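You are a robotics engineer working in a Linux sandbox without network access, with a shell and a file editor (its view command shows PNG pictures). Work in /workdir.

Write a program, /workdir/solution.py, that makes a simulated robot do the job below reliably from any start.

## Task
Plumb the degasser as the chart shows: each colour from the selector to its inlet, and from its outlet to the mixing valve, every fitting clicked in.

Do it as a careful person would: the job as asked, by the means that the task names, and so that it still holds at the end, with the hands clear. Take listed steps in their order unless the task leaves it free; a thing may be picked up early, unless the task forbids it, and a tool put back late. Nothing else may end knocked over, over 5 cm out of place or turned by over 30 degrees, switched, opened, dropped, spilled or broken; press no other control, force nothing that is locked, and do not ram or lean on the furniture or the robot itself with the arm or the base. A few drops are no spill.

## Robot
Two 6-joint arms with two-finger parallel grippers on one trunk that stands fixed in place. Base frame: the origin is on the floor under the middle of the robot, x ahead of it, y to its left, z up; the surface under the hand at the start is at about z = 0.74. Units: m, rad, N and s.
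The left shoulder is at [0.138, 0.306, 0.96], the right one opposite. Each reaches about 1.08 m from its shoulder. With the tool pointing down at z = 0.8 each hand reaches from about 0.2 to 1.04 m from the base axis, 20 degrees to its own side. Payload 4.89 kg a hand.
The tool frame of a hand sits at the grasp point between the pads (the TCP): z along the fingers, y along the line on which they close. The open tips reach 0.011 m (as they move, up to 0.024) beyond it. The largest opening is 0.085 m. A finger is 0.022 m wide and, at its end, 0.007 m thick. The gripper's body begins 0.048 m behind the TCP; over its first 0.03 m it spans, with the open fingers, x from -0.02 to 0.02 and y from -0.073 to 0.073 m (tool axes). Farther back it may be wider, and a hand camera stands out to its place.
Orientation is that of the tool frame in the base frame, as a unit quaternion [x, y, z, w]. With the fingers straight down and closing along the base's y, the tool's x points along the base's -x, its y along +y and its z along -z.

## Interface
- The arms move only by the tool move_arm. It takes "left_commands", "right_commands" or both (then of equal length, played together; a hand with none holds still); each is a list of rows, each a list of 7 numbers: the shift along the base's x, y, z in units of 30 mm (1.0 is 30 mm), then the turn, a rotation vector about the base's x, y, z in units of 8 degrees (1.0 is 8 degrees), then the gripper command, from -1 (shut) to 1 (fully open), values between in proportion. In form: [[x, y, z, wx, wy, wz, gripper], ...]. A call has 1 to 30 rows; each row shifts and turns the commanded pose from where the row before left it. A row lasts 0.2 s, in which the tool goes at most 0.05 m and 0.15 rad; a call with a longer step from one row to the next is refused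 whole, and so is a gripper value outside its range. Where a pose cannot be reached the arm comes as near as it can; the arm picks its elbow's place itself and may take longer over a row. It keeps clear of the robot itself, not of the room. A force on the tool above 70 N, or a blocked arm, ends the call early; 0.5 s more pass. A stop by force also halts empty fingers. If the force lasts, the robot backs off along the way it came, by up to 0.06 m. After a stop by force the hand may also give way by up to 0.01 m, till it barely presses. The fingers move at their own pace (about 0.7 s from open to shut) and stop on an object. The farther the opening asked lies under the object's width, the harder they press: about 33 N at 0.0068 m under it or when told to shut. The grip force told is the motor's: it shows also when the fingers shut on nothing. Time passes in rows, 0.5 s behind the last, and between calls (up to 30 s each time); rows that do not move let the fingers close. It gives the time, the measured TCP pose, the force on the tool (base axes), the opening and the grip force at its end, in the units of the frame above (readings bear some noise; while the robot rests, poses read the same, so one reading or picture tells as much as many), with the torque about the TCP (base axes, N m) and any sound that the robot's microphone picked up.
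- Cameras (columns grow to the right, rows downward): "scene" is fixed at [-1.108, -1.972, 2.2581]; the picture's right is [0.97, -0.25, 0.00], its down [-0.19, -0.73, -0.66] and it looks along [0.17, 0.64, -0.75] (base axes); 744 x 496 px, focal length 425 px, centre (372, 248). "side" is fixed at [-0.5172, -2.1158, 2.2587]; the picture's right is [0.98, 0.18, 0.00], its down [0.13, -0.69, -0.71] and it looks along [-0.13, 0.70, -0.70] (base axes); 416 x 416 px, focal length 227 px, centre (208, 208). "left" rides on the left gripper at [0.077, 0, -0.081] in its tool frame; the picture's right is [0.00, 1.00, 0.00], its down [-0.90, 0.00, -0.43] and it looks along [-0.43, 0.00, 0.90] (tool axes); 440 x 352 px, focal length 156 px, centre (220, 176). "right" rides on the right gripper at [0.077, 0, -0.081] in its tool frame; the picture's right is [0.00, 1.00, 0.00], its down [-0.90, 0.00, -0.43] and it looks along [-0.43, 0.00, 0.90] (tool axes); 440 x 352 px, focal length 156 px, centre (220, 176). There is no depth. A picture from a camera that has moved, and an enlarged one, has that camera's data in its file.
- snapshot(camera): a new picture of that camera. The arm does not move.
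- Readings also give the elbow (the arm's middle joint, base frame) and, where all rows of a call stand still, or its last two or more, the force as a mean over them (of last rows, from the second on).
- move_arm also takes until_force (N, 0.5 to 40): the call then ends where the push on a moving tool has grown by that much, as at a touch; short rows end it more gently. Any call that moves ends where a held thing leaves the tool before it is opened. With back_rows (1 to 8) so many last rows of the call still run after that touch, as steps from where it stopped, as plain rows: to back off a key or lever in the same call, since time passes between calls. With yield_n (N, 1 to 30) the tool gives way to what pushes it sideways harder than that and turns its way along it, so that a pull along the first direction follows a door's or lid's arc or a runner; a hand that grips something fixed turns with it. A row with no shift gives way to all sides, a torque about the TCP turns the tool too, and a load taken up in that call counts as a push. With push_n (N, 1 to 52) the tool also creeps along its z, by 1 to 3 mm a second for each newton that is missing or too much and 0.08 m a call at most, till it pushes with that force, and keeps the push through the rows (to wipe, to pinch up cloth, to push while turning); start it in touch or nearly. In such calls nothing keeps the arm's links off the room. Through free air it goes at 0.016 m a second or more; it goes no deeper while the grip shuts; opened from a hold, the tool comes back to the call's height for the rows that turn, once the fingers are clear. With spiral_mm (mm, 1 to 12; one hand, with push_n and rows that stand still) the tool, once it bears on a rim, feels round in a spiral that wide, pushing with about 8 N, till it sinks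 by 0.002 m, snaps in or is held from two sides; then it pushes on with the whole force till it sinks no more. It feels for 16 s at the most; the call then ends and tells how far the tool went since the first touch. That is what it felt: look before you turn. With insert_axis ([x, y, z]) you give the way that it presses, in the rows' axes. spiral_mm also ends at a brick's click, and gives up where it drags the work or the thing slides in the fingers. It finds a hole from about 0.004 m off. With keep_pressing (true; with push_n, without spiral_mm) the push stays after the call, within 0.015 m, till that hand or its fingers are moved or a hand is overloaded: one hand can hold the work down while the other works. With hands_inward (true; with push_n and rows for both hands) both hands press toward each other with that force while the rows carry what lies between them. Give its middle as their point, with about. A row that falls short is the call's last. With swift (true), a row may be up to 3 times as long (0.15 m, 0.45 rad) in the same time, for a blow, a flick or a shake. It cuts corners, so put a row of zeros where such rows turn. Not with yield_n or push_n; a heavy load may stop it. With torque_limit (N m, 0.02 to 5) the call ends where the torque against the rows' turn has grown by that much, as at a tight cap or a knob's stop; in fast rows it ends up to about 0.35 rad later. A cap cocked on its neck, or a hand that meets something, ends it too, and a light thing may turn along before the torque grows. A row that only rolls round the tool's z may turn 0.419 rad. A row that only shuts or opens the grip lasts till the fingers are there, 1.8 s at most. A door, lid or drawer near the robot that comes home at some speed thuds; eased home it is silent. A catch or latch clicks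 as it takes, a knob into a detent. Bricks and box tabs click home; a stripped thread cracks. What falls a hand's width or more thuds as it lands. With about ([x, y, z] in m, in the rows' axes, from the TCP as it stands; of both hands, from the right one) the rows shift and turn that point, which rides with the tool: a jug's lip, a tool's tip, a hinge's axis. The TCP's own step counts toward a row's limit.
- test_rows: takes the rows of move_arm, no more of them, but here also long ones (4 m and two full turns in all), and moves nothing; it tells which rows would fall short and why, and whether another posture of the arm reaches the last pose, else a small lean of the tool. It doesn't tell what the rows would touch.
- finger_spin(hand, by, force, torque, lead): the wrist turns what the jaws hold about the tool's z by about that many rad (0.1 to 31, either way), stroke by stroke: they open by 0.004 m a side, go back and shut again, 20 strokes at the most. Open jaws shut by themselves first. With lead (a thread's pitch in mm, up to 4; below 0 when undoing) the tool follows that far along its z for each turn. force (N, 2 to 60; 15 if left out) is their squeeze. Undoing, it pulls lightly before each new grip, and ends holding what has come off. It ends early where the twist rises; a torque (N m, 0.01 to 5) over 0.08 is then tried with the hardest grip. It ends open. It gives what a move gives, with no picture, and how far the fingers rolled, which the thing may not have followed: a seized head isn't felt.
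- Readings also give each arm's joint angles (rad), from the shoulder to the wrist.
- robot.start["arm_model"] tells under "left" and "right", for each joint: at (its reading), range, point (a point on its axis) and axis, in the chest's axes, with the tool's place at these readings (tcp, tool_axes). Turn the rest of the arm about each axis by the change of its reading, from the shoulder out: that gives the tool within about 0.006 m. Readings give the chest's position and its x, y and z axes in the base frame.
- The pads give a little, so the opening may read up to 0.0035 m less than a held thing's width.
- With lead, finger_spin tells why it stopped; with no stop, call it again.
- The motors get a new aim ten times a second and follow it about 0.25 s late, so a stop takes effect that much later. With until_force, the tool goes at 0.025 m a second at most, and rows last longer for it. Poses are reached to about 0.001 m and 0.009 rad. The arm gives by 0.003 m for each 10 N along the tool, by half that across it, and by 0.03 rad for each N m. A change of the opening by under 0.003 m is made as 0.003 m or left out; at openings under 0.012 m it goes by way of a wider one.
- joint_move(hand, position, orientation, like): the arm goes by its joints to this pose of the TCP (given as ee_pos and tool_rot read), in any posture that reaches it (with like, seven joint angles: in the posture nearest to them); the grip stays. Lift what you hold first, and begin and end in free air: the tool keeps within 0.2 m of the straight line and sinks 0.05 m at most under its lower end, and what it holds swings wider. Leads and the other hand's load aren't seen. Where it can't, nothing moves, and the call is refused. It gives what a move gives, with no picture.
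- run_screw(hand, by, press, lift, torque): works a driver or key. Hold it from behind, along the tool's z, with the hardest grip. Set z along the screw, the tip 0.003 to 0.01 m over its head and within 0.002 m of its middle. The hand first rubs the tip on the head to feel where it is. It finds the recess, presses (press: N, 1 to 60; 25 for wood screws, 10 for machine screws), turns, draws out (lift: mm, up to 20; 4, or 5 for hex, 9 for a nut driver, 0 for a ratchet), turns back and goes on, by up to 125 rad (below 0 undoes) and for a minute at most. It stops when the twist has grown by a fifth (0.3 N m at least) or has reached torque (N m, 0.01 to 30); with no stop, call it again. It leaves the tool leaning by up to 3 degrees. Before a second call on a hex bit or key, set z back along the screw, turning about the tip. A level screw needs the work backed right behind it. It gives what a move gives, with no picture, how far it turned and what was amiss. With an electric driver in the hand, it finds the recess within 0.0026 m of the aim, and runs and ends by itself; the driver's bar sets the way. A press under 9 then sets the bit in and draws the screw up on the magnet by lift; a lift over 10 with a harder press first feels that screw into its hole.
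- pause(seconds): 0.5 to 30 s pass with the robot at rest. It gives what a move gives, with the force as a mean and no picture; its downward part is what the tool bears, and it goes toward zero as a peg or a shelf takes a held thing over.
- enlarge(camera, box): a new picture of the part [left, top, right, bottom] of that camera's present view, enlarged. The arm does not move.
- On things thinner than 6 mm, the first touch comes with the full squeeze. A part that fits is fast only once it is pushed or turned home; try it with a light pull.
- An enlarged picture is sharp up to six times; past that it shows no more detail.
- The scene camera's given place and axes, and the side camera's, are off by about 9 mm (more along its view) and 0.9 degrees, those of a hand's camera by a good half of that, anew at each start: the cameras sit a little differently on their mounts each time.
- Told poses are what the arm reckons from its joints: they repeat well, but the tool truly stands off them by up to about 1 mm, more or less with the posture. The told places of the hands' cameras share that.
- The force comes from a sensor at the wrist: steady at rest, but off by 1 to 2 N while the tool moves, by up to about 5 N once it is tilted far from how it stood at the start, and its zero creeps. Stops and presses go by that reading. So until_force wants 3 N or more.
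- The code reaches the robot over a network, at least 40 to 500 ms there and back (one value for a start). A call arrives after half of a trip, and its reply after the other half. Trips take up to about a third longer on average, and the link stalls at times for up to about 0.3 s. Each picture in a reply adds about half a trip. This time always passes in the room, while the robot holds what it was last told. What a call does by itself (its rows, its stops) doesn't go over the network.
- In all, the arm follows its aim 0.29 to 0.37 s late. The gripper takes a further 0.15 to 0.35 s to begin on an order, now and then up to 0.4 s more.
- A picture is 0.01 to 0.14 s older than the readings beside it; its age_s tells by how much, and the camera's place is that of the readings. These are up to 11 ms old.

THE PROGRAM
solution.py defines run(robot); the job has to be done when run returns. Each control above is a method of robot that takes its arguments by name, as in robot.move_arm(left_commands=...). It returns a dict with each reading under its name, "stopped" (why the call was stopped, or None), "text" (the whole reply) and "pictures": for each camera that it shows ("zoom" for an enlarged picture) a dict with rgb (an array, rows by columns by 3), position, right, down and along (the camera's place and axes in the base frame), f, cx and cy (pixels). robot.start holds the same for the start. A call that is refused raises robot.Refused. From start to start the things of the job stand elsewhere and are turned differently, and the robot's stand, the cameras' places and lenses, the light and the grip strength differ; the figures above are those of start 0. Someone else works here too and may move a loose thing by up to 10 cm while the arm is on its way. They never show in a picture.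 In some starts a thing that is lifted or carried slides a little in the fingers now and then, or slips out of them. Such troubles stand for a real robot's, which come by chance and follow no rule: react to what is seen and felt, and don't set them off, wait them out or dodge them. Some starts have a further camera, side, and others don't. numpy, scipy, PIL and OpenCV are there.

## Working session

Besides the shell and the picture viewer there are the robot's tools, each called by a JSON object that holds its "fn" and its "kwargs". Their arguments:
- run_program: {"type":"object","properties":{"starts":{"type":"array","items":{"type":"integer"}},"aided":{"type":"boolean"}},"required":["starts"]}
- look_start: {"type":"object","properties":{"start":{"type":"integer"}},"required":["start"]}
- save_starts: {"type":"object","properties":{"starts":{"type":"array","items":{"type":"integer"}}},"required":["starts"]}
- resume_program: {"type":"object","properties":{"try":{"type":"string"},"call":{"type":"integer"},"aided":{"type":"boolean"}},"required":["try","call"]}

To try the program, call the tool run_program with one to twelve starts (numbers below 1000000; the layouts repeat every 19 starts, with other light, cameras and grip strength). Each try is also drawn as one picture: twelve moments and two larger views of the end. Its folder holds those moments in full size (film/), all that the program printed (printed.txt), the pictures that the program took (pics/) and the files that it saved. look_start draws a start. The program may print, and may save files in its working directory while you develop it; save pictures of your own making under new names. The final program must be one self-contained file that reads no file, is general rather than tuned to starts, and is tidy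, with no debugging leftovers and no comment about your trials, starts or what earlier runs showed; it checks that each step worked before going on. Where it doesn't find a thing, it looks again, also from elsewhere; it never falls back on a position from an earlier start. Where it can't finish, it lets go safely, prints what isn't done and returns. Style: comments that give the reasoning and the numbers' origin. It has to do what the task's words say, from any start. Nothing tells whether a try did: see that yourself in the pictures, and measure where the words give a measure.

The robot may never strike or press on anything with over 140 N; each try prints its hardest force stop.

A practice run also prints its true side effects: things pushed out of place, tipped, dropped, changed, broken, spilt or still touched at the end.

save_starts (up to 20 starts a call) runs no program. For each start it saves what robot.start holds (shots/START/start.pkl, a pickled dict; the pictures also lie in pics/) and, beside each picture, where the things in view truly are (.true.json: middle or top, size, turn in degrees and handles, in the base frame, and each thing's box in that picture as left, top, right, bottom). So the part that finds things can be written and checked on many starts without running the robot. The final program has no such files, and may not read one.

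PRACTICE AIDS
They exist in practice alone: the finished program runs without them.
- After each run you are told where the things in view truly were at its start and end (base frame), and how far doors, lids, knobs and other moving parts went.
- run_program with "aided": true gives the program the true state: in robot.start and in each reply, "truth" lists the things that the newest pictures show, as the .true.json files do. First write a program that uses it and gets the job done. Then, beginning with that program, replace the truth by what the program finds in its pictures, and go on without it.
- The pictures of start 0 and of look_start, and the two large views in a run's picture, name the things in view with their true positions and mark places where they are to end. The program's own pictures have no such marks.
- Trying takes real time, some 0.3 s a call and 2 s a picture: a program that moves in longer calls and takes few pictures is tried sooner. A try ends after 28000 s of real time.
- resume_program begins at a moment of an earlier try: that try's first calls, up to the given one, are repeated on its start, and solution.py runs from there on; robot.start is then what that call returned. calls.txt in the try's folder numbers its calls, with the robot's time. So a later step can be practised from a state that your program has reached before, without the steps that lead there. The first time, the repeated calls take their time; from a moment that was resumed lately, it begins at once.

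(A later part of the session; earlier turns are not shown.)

{"fn": "run_program", "kwargs": {"starts": [3,4,6,7,8,13,14,15,16,18,17,20], "aided": true}}

```text
start 3: the program ran to its end; ended at 951 s after 494 calls; force stops 0; side effects: none; picture: runs/018_start3/film.png
truly, at the start (base frame, m): red tube middle [0.418, 0.241, 0.743]; red fitting middle [0.543, 0.249, 0.747], turned 81.0 degrees; red fitting middle [0.535, 0.196, 0.747], turned 81.0 degrees; yellow tube middle [0.387, 0.096, 0.744]; yellow fitting middle [0.495, 0.152, 0.747], turned 99.0 degrees; yellow fitting middle [0.516, 0.099, 0.747], turned 105.0 degrees; blue tube middle [0.416, 0.322, 0.743]; blue fitting middle [0.535, 0.362, 0.747], turned 96.0 degrees; blue fitting middle [0.541, 0.308, 0.747], turned 96.0 degrees; red tube middle [0.416, -0.165, 0.743]; red fitting middle [0.543, -0.168, 0.747], turned 75.0 degrees; red fitting middle [0.528, -0.22, 0.747], turned 75.0 degrees; yellow tube middle [0.419, 0.063, 0.743]; yellow fitting middle [0.542, 0.038, 0.747], turned 65.0 degrees; yellow fitting middle [0.519, -0.011, 0.747], turned 68.0 degrees; blue tube middle [0.378, -0.089, 0.743]
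truly, at the end (base frame, m): red tube middle [0.501, 0.233, 0.762]; red fitting middle [0.612, 0.332, 0.788], turned 90.0 degrees; red fitting middle [0.611, 0.165, 0.788], turned 90.0 degrees; yellow tube middle [0.501, 0.199, 0.762]; yellow fitting middle [0.607, 0.296, 0.787], turned 91.0 degrees; yellow fitting middle [0.612, 0.089, 0.788], turned 90.0 degrees; blue tube middle [0.508, 0.135, 0.765]; blue fitting middle [0.611, 0.26, 0.788], turned 90.0 degrees; blue fitting middle [0.612, 0.013, 0.788], turned 90.0 degrees; red tube middle [0.508, -0.001, 0.763]; red fitting middle [0.612, 0.127, 0.788], turned 90.0 degrees; red fitting middle [0.612, -0.12, 0.787], turned 91.0 degrees; yellow tube middle [0.507, -0.04, 0.764]; yellow fitting middle [0.612, 0.051, 0.788], turned 90.0 degrees; yellow fitting middle [0.612, -0.156, 0.788], turned 90.0 degrees; blue tube middle [0.499, -0.1, 0.761]
all done

start 4: the program ran to its end; ended at 788 s after 475 calls; force stops 0; side effects: none; picture: runs/018_start4/film.png
truly, at the start (base frame, m): red tube middle [0.443, 0.273, 0.743]; red fitting middle [0.566, 0.255, 0.747], turned 73.0 degrees; red fitting middle [0.549, 0.203, 0.747], turned 68.0 degrees; yellow tube middle [0.443, 0.101, 0.743]; yellow fitting middle [0.56, 0.145, 0.747], turned 98.0 degrees; yellow fitting middle [0.568, 0.092, 0.747], turned 98.0 degrees; blue tube middle [0.425, 0.375, 0.743]; blue fitting middle [0.545, 0.35, 0.747], turned 78.0 degrees; blue fitting middle [0.529, 0.305, 0.747], turned 61.0 degrees; red tube middle [0.406, -0.204, 0.743]; red fitting middle [0.53, -0.187, 0.747], turned 85.0 degrees; red fitting middle [0.526, -0.241, 0.747], turned 85.0 degrees; yellow tube middle [0.454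, 0.023, 0.743]; yellow fitting middle [0.576, 0.045, 0.747], turned 92.0 degrees; yellow fitting middle [0.576, -0.009, 0.747], turned 88.0 degrees; blue tube middle [0.358, -0.053, 0.743]
truly, at the end (base frame, m): red tube middle [0.498, 0.246, 0.762]; red fitting middle [0.612, 0.332, 0.788], turned 90.0 degrees; red fitting middle [0.612, 0.165, 0.788], turned 90.0 degrees; yellow tube middle [0.503, 0.192, 0.763]; yellow fitting middle [0.612, 0.296, 0.788], turned 90.0 degrees; yellow fitting middle [0.612, 0.089, 0.788], turned 90.0 degrees; blue tube middle [0.508, 0.135, 0.765]; blue fitting middle [0.611, 0.26, 0.787], turned 90.0 degrees; blue fitting middle [0.612, 0.013, 0.788], turned 90.0 degrees; red tube middle [0.508, 0.003, 0.765]; red fitting middle [0.611, 0.127, 0.788], turned 90.0 degrees; red fitting middle [0.611, -0.12, 0.788], turned 90.0 degrees; yellow tube middle [0.502, -0.051, 0.763]; yellow fitting middle [0.611, 0.051, 0.788], turned 90.0 degrees; yellow fitting middle [0.612, -0.156, 0.787], turned 91.0 degrees; blue tube middle [0.498, -0.104, 0.762]
all done

start 6: the program ran to its end; ended at 887 s after 544 calls; force stops 0; side effects: none; picture: runs/018_start6/film.png
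truly, at the start (base frame, m): red tube middle [0.529, 0.238, 0.743]; red fitting middle [0.652, 0.266, 0.747], turned 91.0 degrees; red fitting middle [0.652, 0.212, 0.747], turned 91.0 degrees; yellow tube middle [0.507, 0.121, 0.743]; yellow fitting middle [0.623, 0.169, 0.747], turned 100.0 degrees; yellow fitting middle [0.633, 0.115, 0.747], turned 100.0 degrees; blue tube middle [0.485, 0.339, 0.743]; blue fitting middle [0.605, 0.377, 0.747], turned 95.0 degrees; blue fitting middle [0.61, 0.323, 0.747], turned 95.0 degrees; red tube middle [0.532, -0.189, 0.743]; red fitting middle [0.655, -0.173, 0.747], turned 88.0 degrees; red fitting middle [0.653, -0.228, 0.747], turned 83.0 degrees; yellow tube middle [0.533, 0.037, 0.743]; yellow fitting middle [0.654, 0.069, 0.747], turned 92.0 degrees; yellow fitting middle [0.656, 0.015, 0.747], turned 92.0 degrees; blue tube middle [0.489, -0.13, 0.743]
truly, at the end (base frame, m): red tube middle [0.598, 0.247, 0.762]; red fitting middle [0.712, 0.332, 0.788], turned 90.0 degrees; red fitting middle [0.711, 0.165, 0.788], turned 90.0 degrees; yellow tube middle [0.603, 0.192, 0.762]; yellow fitting middle [0.711, 0.296, 0.788], turned 90.0 degrees; yellow fitting middle [0.711, 0.089, 0.788], turned 90.0 degrees; blue tube middle [0.608, 0.136, 0.765]; blue fitting middle [0.712, 0.26, 0.788], turned 90.0 degrees; blue fitting middle [0.712, 0.013, 0.788], turned 90.0 degrees; red tube middle [0.645, -0.031, 0.774]; red fitting middle [0.712, -0.12, 0.788], turned 90.0 degrees; red fitting middle [0.711, 0.126, 0.788], turned 93.0 degrees; yellow tube middle [0.611, -0.05, 0.761]; yellow fitting middle [0.712, 0.051, 0.788], turned 90.0 degrees; yellow fitting middle [0.712, -0.156, 0.788], turned 90.0 degrees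; blue tube middle [0.631, -0.085, 0.767]
all done

start 7: the program ran to its end; ended at 724 s after 429 calls; force stops 0; side effects: none; picture: runs/018_start7/film.png
truly, at the start (base frame, m): red tube middle [0.456, 0.321, 0.743]; red fitting middle [0.577, 0.355, 0.747], turned 93.0 degrees; red fitting middle [0.579, 0.301, 0.747], turned 93.0 degrees; yellow tube middle [0.387, 0.25, 0.743]; yellow fitting middle [0.512, 0.232, 0.747], turned 69.0 degrees; yellow fitting middle [0.492, 0.181, 0.747], turned 69.0 degrees; blue tube middle [0.414, 0.432, 0.743]; blue fitting middle [0.531, 0.476, 0.747], turned 98.0 degrees; blue fitting middle [0.539, 0.423, 0.747], turned 98.0 degrees; red tube middle [0.412, -0.074, 0.744]; red fitting middle [0.537, -0.089, 0.747], turned 73.0 degrees; red fitting middle [0.518, -0.141, 0.747], turned 71.0 degrees; yellow tube middle [0.457, 0.105, 0.743]; yellow fitting middle [0.578, 0.136, 0.747], turned 92.0 degrees; yellow fitting middle [0.58, 0.082, 0.747], turned 92.0 degrees; blue tube middle [0.458, -0.037, 0.743]
truly, at the end (base frame, m): red tube middle [0.498, 0.345, 0.762]; red fitting middle [0.612, 0.432, 0.788], turned 90.0 degrees; red fitting middle [0.612, 0.265, 0.788], turned 90.0 degrees; yellow tube middle [0.503, 0.29, 0.763]; yellow fitting middle [0.612, 0.396, 0.788], turned 90.0 degrees; yellow fitting middle [0.611, 0.189, 0.788], turned 90.0 degrees; blue tube middle [0.508, 0.236, 0.765]; blue fitting middle [0.612, 0.36, 0.788], turned 90.0 degrees; blue fitting middle [0.611, 0.113, 0.788], turned 90.0 degrees; red tube middle [0.508, 0.103, 0.764]; red fitting middle [0.612, 0.227, 0.788], turned 90.0 degrees; red fitting middle [0.612, -0.02, 0.788], turned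 90.0 degrees; yellow tube middle [0.503, 0.049, 0.763]; yellow fitting middle [0.612, 0.151, 0.788], turned 90.0 degrees; yellow fitting middle [0.612, -0.056, 0.788], turned 90.0 degrees; blue tube middle [0.498, -0.006, 0.762]
all done

start 8: the program ran to its end; ended at 1072 s after 654 calls; force stops 0; side effects: none; picture: runs/018_start8/film.png
truly, at the start (base frame, m): red tube middle [0.549, 0.191, 0.744]; red fitting middle [0.661, 0.244, 0.747], turned 105.0 degrees; red fitting middle [0.677, 0.19, 0.747], turned 99.0 degrees; yellow tube middle [0.559, 0.179, 0.743]; yellow fitting middle [0.675, 0.133, 0.747], turned 57.0 degrees; yellow fitting middle [0.647, 0.089, 0.747], turned 60.0 degrees; blue tube middle [0.53, 0.402, 0.743]; blue fitting middle [0.655, 0.391, 0.747], turned 73.0 degrees; blue fitting middle [0.638, 0.339, 0.747], turned 73.0 degrees; red tube middle [0.492, -0.228, 0.743]; red fitting middle [0.61, -0.185, 0.747], turned 98.0 degrees; red fitting middle [0.617, -0.238, 0.747], turned 98.0 degrees; yellow tube middle [0.527, -0.038, 0.744]; yellow fitting middle [0.626, 0.037, 0.747], turned 109.0 degrees; yellow fitting middle [0.65, -0.012, 0.747], turned 111.0 degrees; blue tube middle [0.543, -0.068, 0.744]
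truly, at the end (base frame, m): red tube middle [0.612, 0.252, 0.76]; red fitting middle [0.712, 0.332, 0.788], turned 90.0 degrees; red fitting middle [0.711, 0.165, 0.788], turned 88.0 degrees; yellow tube middle [0.606, 0.187, 0.76]; yellow fitting middle [0.711, 0.296, 0.788], turned 88.0 degrees; yellow fitting middle [0.712, 0.089, 0.788], turned 90.0 degrees; blue tube middle [0.61, 0.15, 0.764]; blue fitting middle [0.712, 0.26, 0.788], turned 90.0 degrees; blue fitting middle [0.712, 0.013, 0.788], turned 90.0 degrees; red tube middle [0.608, 0.0, 0.765]; red fitting middle [0.712, 0.127, 0.788], turned 90.0 degrees; red fitting middle [0.711, -0.12, 0.788], turned 90.0 degrees; yellow tube middle [0.608, -0.041, 0.763]; yellow fitting middle [0.712, 0.051, 0.788], turned 90.0 degrees; yellow fitting middle [0.712, -0.156, 0.788], turned 90.0 degrees; blue tube middle [0.598, -0.106, 0.762]
all done

start 13: the program ran to its end; ended at 860 s after 498 calls; force stops 0; side effects: none; picture: runs/018_start13/film.png
truly, at the start (base frame, m): red tube middle [0.395, 0.188, 0.743]; red fitting middle [0.509, 0.241, 0.747], turned 102.0 degrees; red fitting middle [0.521, 0.188, 0.747], turned 102.0 degrees; yellow tube middle [0.446, 0.075, 0.743]; yellow fitting middle [0.552, 0.143, 0.747], turned 111.0 degrees; yellow fitting middle [0.57, 0.093, 0.747], turned 111.0 degrees; blue tube middle [0.43, 0.396, 0.743]; blue fitting middle [0.552, 0.369, 0.747], turned 65.0 degrees; blue fitting middle [0.529, 0.319, 0.747], turned 65.0 degrees; red tube middle [0.459, -0.232, 0.743]; red fitting middle [0.574, -0.181, 0.747], turned 102.0 degrees; red fitting middle [0.584, -0.234, 0.747], turned 102.0 degrees; yellow tube middle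 [0.443, -0.015, 0.743]; yellow fitting middle [0.558, 0.035, 0.747], turned 101.0 degrees; yellow fitting middle [0.569, -0.018, 0.747], turned 101.0 degrees; blue tube middle [0.369, -0.104, 0.743]
truly, at the end (base frame, m): red tube middle [0.498, 0.248, 0.761]; red fitting middle [0.611, 0.332, 0.788], turned 90.0 degrees; red fitting middle [0.611, 0.165, 0.788], turned 90.0 degrees; yellow tube middle [0.506, 0.182, 0.764]; yellow fitting middle [0.612, 0.296, 0.788], turned 90.0 degrees; yellow fitting middle [0.611, 0.089, 0.788], turned 90.0 degrees; blue tube middle [0.508, 0.142, 0.764]; blue fitting middle [0.612, 0.26, 0.788], turned 90.0 degrees; blue fitting middle [0.612, 0.013, 0.788], turned 90.0 degrees; red tube middle [0.508, 0.003, 0.766]; red fitting middle [0.611, 0.127, 0.788], turned 90.0 degrees; red fitting middle [0.612, -0.12, 0.788], turned 90.0 degrees; yellow tube middle [0.503, -0.051, 0.763]; yellow fitting middle [0.612, 0.051, 0.788], turned 90.0 degrees; yellow fitting middle [0.612, -0.156, 0.788], turned 90.0 degrees; blue tube middle [0.498, -0.106, 0.762]
all done

start 14: the program ran to its end; ended at 1014 s after 515 calls; force stops 0; side effects: none; picture: runs/018_start14/film.png
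truly, at the start (base frame, m): red tube middle [0.309, 0.241, 0.743]; red fitting middle [0.428, 0.28, 0.747], turned 96.0 degrees; red fitting middle [0.434, 0.227, 0.747], turned 96.0 degrees; yellow tube middle [0.411, 0.212, 0.743]; yellow fitting middle [0.532, 0.247, 0.747], turned 93.0 degrees; yellow fitting middle [0.535, 0.193, 0.747], turned 93.0 degrees; blue tube middle [0.372, 0.382, 0.743]; blue fitting middle [0.495, 0.406, 0.747], turned 89.0 degrees; blue fitting middle [0.494, 0.352, 0.747], turned 89.0 degrees; red tube middle [0.351, -0.201, 0.743]; red fitting middle [0.443, -0.116, 0.747], turned 121.0 degrees; red fitting middle [0.47, -0.163, 0.747], turned 121.0 degrees; yellow tube middle [0.371, 0.029, 0.744]; yellow fitting middle [0.47, 0.111, 0.747], turned 120.0 degrees; yellow fitting middle [0.489, 0.063, 0.747], turned 121.0 degrees; blue tube middle [0.41, 0.047, 0.743]
truly, at the end (base frame, m): red tube middle [0.448, 0.295, 0.763]; red fitting middle [0.562, 0.382, 0.788], turned 90.0 degrees; red fitting middle [0.561, 0.215, 0.788], turned 91.0 degrees; yellow tube middle [0.453, 0.241, 0.763]; yellow fitting middle [0.562, 0.346, 0.788], turned 91.0 degrees; yellow fitting middle [0.562, 0.139, 0.788], turned 90.0 degrees; blue tube middle [0.458, 0.189, 0.766]; blue fitting middle [0.561, 0.31, 0.788], turned 90.0 degrees; blue fitting middle [0.561, 0.063, 0.788], turned 89.0 degrees; red tube middle [0.459, 0.054, 0.765]; red fitting middle [0.562, 0.177, 0.788], turned 90.0 degrees; red fitting middle [0.562, -0.07, 0.788], turned 90.0 degrees; yellow tube middle [0.454, -0.012, 0.764]; yellow fitting middle [0.562, 0.101, 0.788], turned 90.0 degrees; yellow fitting middle [0.562, -0.106, 0.788], turned 90.0 degrees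; blue tube middle [0.451, -0.043, 0.762]
all done

start 15: the program ran to its end; ended at 1057 s after 515 calls; force stops 0; side effects: none; picture: runs/018_start15/film.png
truly, at the start (base frame, m): red tube middle [0.46, 0.209, 0.743]; red fitting middle [0.58, 0.251, 0.747], turned 98.0 degrees; red fitting middle [0.583, 0.198, 0.747], turned 90.0 degrees; yellow tube middle [0.478, 0.141, 0.744]; yellow fitting middle [0.602, 0.152, 0.747], turned 87.0 degrees; yellow fitting middle [0.596, 0.099, 0.747], turned 84.0 degrees; blue tube middle [0.495, 0.439, 0.743]; blue fitting middle [0.608, 0.386, 0.747], turned 53.0 degrees; blue fitting middle [0.576, 0.343, 0.747], turned 53.0 degrees; red tube middle [0.455, -0.144, 0.745]; red fitting middle [0.58, -0.167, 0.747], turned 70.0 degrees; red fitting middle [0.556, -0.216, 0.747], turned 66.0 degrees; yellow tube middle [0.469, -0.05, 0.744]; yellow fitting middle [0.565, 0.03, 0.747], turned 118.0 degrees; yellow fitting middle [0.591, -0.018, 0.747], turned 117.0 degrees; blue tube middle [0.465, -0.103, 0.744]
truly, at the end (base frame, m): red tube middle [0.548, 0.246, 0.762]; red fitting middle [0.661, 0.332, 0.788], turned 90.0 degrees; red fitting middle [0.661, 0.165, 0.788], turned 90.0 degrees; yellow tube middle [0.554, 0.194, 0.759]; yellow fitting middle [0.661, 0.296, 0.788], turned 90.0 degrees; yellow fitting middle [0.661, 0.089, 0.788], turned 90.0 degrees; blue tube middle [0.558, 0.137, 0.764]; blue fitting middle [0.662, 0.26, 0.788], turned 90.0 degrees; blue fitting middle [0.662, 0.013, 0.788], turned 90.0 degrees; red tube middle [0.576, -0.002, 0.77]; red fitting middle [0.662, -0.12, 0.788], turned 90.0 degrees; red fitting middle [0.661, 0.127, 0.788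], turned 90.0 degrees; yellow tube middle [0.562, -0.043, 0.759]; yellow fitting middle [0.662, 0.051, 0.788], turned 90.0 degrees; yellow fitting middle [0.662, -0.156, 0.788], turned 90.0 degrees; blue tube middle [0.56, -0.074, 0.761]
all done

start 16: the program ran to its end; ended at 849 s after 449 calls; force stops 0; side effects: none; picture: runs/018_start16/film.png
truly, at the start (base frame, m): red tube middle [0.414, 0.272, 0.745]; red fitting middle [0.501, 0.343, 0.747], turned 106.0 degrees; red fitting middle [0.548, 0.302, 0.747], turned 106.0 degrees; yellow tube middle [0.416, 0.245, 0.744]; yellow fitting middle [0.542, 0.259, 0.747], turned 86.0 degrees; yellow fitting middle [0.533, 0.209, 0.747], turned 83.0 degrees; blue tube middle [0.414, 0.497, 0.743]; blue fitting middle [0.533, 0.456, 0.747], turned 58.0 degrees; blue fitting middle [0.505, 0.41, 0.747], turned 58.0 degrees; red tube middle [0.389, -0.116, 0.743]; red fitting middle [0.511, -0.089, 0.747], turned 90.0 degrees; red fitting middle [0.511, -0.143, 0.747], turned 90.0 degrees; yellow tube middle [0.447, 0.182, 0.743]; yellow fitting middle [0.565, 0.136, 0.747], turned 62.0 degrees; yellow fitting middle [0.533, 0.093, 0.747], turned 56.0 degrees; blue tube middle [0.44, 0.013, 0.743]
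truly, at the end (base frame, m): red tube middle [0.498, 0.346, 0.763]; red fitting middle [0.612, 0.432, 0.788], turned 90.0 degrees; red fitting middle [0.612, 0.265, 0.788], turned 90.0 degrees; yellow tube middle [0.503, 0.293, 0.761]; yellow fitting middle [0.611, 0.396, 0.788], turned 90.0 degrees; yellow fitting middle [0.611, 0.189, 0.788], turned 90.0 degrees; blue tube middle [0.508, 0.235, 0.765]; blue fitting middle [0.612, 0.36, 0.788], turned 90.0 degrees; blue fitting middle [0.612, 0.113, 0.787], turned 90.0 degrees; red tube middle [0.508, 0.104, 0.765]; red fitting middle [0.611, 0.227, 0.788], turned 90.0 degrees; red fitting middle [0.612, -0.02, 0.788], turned 90.0 degrees; yellow tube middle [0.504, 0.038, 0.763]; yellow fitting middle [0.612, 0.151, 0.788], turned 90.0 degrees; yellow fitting middle [0.612, -0.056, 0.788], turned 90.0 degrees; blue tube middle [0.501, 0.007, 0.762]
all done

start 18: the program ran to its end; ended at 1104 s after 549 calls; force stops 0; side effects: none; picture: runs/018_start18/film.png
truly, at the start (base frame, m): red tube middle [0.492, 0.248, 0.743]; red fitting middle [0.6, 0.312, 0.747], turned 108.0 degrees; red fitting middle [0.617, 0.261, 0.747], turned 108.0 degrees; yellow tube middle [0.459, 0.141, 0.743]; yellow fitting middle [0.564, 0.21, 0.747], turned 111.0 degrees; yellow fitting middle [0.583, 0.159, 0.747], turned 111.0 degrees; blue tube middle [0.409, 0.373, 0.743]; blue fitting middle [0.531, 0.401, 0.747], turned 91.0 degrees; blue fitting middle [0.532, 0.348, 0.747], turned 91.0 degrees; red tube middle [0.484, -0.148, 0.743]; red fitting middle [0.609, -0.137, 0.747], turned 83.0 degrees; red fitting middle [0.602, -0.191, 0.747], turned 83.0 degrees; yellow tube middle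 [0.477, 0.05, 0.743]; yellow fitting middle [0.596, 0.092, 0.747], turned 97.0 degrees; yellow fitting middle [0.602, 0.038, 0.747], turned 97.0 degrees; blue tube middle [0.498, -0.037, 0.743]
truly, at the end (base frame, m): red tube middle [0.548, 0.297, 0.763]; red fitting middle [0.662, 0.382, 0.788], turned 90.0 degrees; red fitting middle [0.661, 0.215, 0.788], turned 90.0 degrees; yellow tube middle [0.552, 0.24, 0.764]; yellow fitting middle [0.661, 0.345, 0.788], turned 92.0 degrees; yellow fitting middle [0.662, 0.139, 0.788], turned 90.0 degrees; blue tube middle [0.558, 0.187, 0.764]; blue fitting middle [0.662, 0.31, 0.788], turned 90.0 degrees; blue fitting middle [0.662, 0.063, 0.787], turned 91.0 degrees; red tube middle [0.558, 0.054, 0.765]; red fitting middle [0.662, 0.177, 0.788], turned 90.0 degrees; red fitting middle [0.662, -0.07, 0.788], turned 90.0 degrees; yellow tube middle [0.553, 0.001, 0.762]; yellow fitting middle [0.662, 0.101, 0.788], turned 90.0 degrees; yellow fitting middle [0.662, -0.106, 0.788], turned 90.0 degrees; blue tube middle [0.548, -0.056, 0.762]
all done

start 17: the program ran to its end; ended at 1153 s after 560 calls; force stops 0; side effects: none; picture: runs/018_start17/film.png
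truly, at the start (base frame, m): red tube middle [0.442, 0.144, 0.743]; red fitting middle [0.528, 0.235, 0.747], turned 120.0 degrees; red fitting middle [0.558, 0.189, 0.747], turned 123.0 degrees; yellow tube middle [0.407, 0.131, 0.744]; yellow fitting middle [0.533, 0.138, 0.747], turned 87.0 degrees; yellow fitting middle [0.523, 0.089, 0.747], turned 81.0 degrees; blue tube middle [0.453, 0.333, 0.743]; blue fitting middle [0.563, 0.394, 0.747], turned 107.0 degrees; blue fitting middle [0.578, 0.343, 0.747], turned 107.0 degrees; red tube middle [0.453, -0.147, 0.743]; red fitting middle [0.576, -0.162, 0.747], turned 75.0 degrees; red fitting middle [0.56, -0.212, 0.747], turned 72.0 degrees; yellow tube middle [0.403, 0.006, 0.743]; yellow fitting middle [0.522, 0.046, 0.747], turned 96.0 degrees; yellow fitting middle [0.527, -0.007, 0.747], turned 96.0 degrees; blue tube middle [0.427, -0.1, 0.743]
truly, at the end (base frame, m): red tube middle [0.5, 0.237, 0.762]; red fitting middle [0.611, 0.332, 0.788], turned 90.0 degrees; red fitting middle [0.611, 0.165, 0.788], turned 90.0 degrees; yellow tube middle [0.504, 0.201, 0.762]; yellow fitting middle [0.611, 0.296, 0.788], turned 90.0 degrees; yellow fitting middle [0.612, 0.089, 0.788], turned 90.0 degrees; blue tube middle [0.508, 0.135, 0.765]; blue fitting middle [0.612, 0.26, 0.788], turned 90.0 degrees; blue fitting middle [0.612, 0.013, 0.788], turned 90.0 degrees; red tube middle [0.512, -0.007, 0.767]; red fitting middle [0.612, 0.127, 0.788], turned 90.0 degrees; red fitting middle [0.612, -0.12, 0.788], turned 90.0 degrees; yellow tube middle [0.504, -0.047, 0.762]; yellow fitting middle [0.612, 0.051, 0.788], turned 90.0 degrees; yellow fitting middle [0.612, -0.156, 0.788], turned 90.0 degrees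; blue tube middle [0.504, -0.087, 0.762]
all done

start 20: the program ran to its end; ended at 1040 s after 581 calls; force stops 0; side effects: none; picture: runs/018_start20/film.png
truly, at the start (base frame, m): red tube middle [0.347, 0.197, 0.743]; red fitting middle [0.459, 0.253, 0.747], turned 104.0 degrees; red fitting middle [0.472, 0.2, 0.747], turned 104.0 degrees; yellow tube middle [0.298, 0.143, 0.744]; yellow fitting middle [0.424, 0.16, 0.747], turned 84.0 degrees; yellow fitting middle [0.417, 0.106, 0.747], turned 83.0 degrees; blue tube middle [0.275, 0.247, 0.743]; blue fitting middle [0.396, 0.278, 0.747], turned 92.0 degrees; blue fitting middle [0.398, 0.224, 0.747], turned 89.0 degrees; red tube middle [0.351, -0.228, 0.743]; red fitting middle [0.46, -0.166, 0.747], turned 107.0 degrees; red fitting middle [0.476, -0.217, 0.747], turned 107.0 degrees; yellow tube middle [0.327, -0.015, 0.743]; yellow fitting middle [0.434, 0.051, 0.747], turned 109.0 degrees; yellow fitting middle [0.452, 0.0, 0.747], turned 109.0 degrees; blue tube middle [0.34, -0.123, 0.743]
truly, at the end (base frame, m): red tube middle [0.414, 0.207, 0.764]; red fitting middle [0.512, 0.332, 0.788], turned 90.0 degrees; red fitting middle [0.512, 0.165, 0.788], turned 90.0 degrees; yellow tube middle [0.405, 0.185, 0.762]; yellow fitting middle [0.512, 0.296, 0.788], turned 90.0 degrees; yellow fitting middle [0.511, 0.089, 0.788], turned 90.0 degrees; blue tube middle [0.411, 0.153, 0.765]; blue fitting middle [0.511, 0.26, 0.788], turned 90.0 degrees; blue fitting middle [0.511, 0.013, 0.787], turned 91.0 degrees; red tube middle [0.408, 0.003, 0.764]; red fitting middle [0.511, 0.127, 0.788], turned 90.0 degrees; red fitting middle [0.512, -0.12, 0.788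], turned 90.0 degrees; yellow tube middle [0.404, -0.052, 0.761]; yellow fitting middle [0.512, 0.051, 0.788], turned 90.0 degrees; yellow fitting middle [0.512, -0.156, 0.788], turned 90.0 degrees; blue tube middle [0.4, -0.113, 0.763]
all done
```

```bash
cd /workdir && ls && ls w && wc -l w/main.py w/dbg.py && cat w/brief.py && ls runs | tail -40
```

```text
__pycache__
pics
runs
shots
solution.py
start0
w
a.png
b.png
base.py
brief.py
c0_left.npy
c0_right.npy
cal1.py
col.py
d1.py
d10.py
d2.py
d3.py
d4.py
d5.py
d6.py
d7.py
d8.py
d9.py
dbg.py
e1.py
e2.py
e3.py
e4.py
ed.py
geo.py
m1.png
m2.png
main.py
main_v1.py
main_v2.py
mk.py
mont.py
off.py
p1.py
run_cal.py
sv.py
t1.py
t2.py
  948 w/main.py
   42 w/dbg.py
  990 total
import sys,re
for run in [a for a in sys.argv[1:] if a!='-v']:
    print('#',run)
    out=[]
    for b in open(f'/workdir/runs/{run}/notes.txt').read().split('== ')[1:]:
        ls=b.strip().split('\n'); h=ls[0].split()
        n=len(re.findall('settled',b))
        ok='snap' in b and 'SETBACK' not in b
        odd=[re.sub(r'stopped in row \d+ \(left hand\): ','',l)[:60] for l in ls if re.match('SETBACK|HEARD|touch|STOPPED|NO STEPS|way in|fill|NOTE',l)]
        ab=re.search(r'above \[(.*?),(.*?),.*\] (\S+) \S+ (.*)',b); sd=re.search(r'set down \[(.*?),(.*?),.*\] (\S+)',b)
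        if ok and not odd and n<=2: out.append(f'{h[1]}+'); continue
        out.append(f"\n  {h[0][0]}{h[1]}@{h[3]} "+(f"({float(ab[1]):.0f},{float(ab[2]):.0f},{float(ab[3]):.0f}) {' '.join(ab[4].split())}" if ab else '')+(f" ->({float(sd[1]):.0f},{float(sd[2]):.0f},{float(sd[3]):.0f})" if sd else '')+(f' tries{n-1}' if n>2 else '')+(' OK' if ok else '')+' '+'; '.join(odd)+' |')
    print(' '.join(out))
009_start15
009_start17
009_start2
009_start3
009_start5
009_start8
009_start9
010_start0
010_start17
010_start5
010_start9
011_start17
012_start0
012_start17
012_start5
012_start9
013_start5
014_start0
014_start1
014_start10
014_start11
014_start12
014_start17
014_start2
014_start9
015_start5
016_start11
017_start11
018_start13
018_start14
018_start15
018_start16
018_start17
018_start18
018_start20
018_start3
018_start4
018_start6
018_start7
018_start8
```

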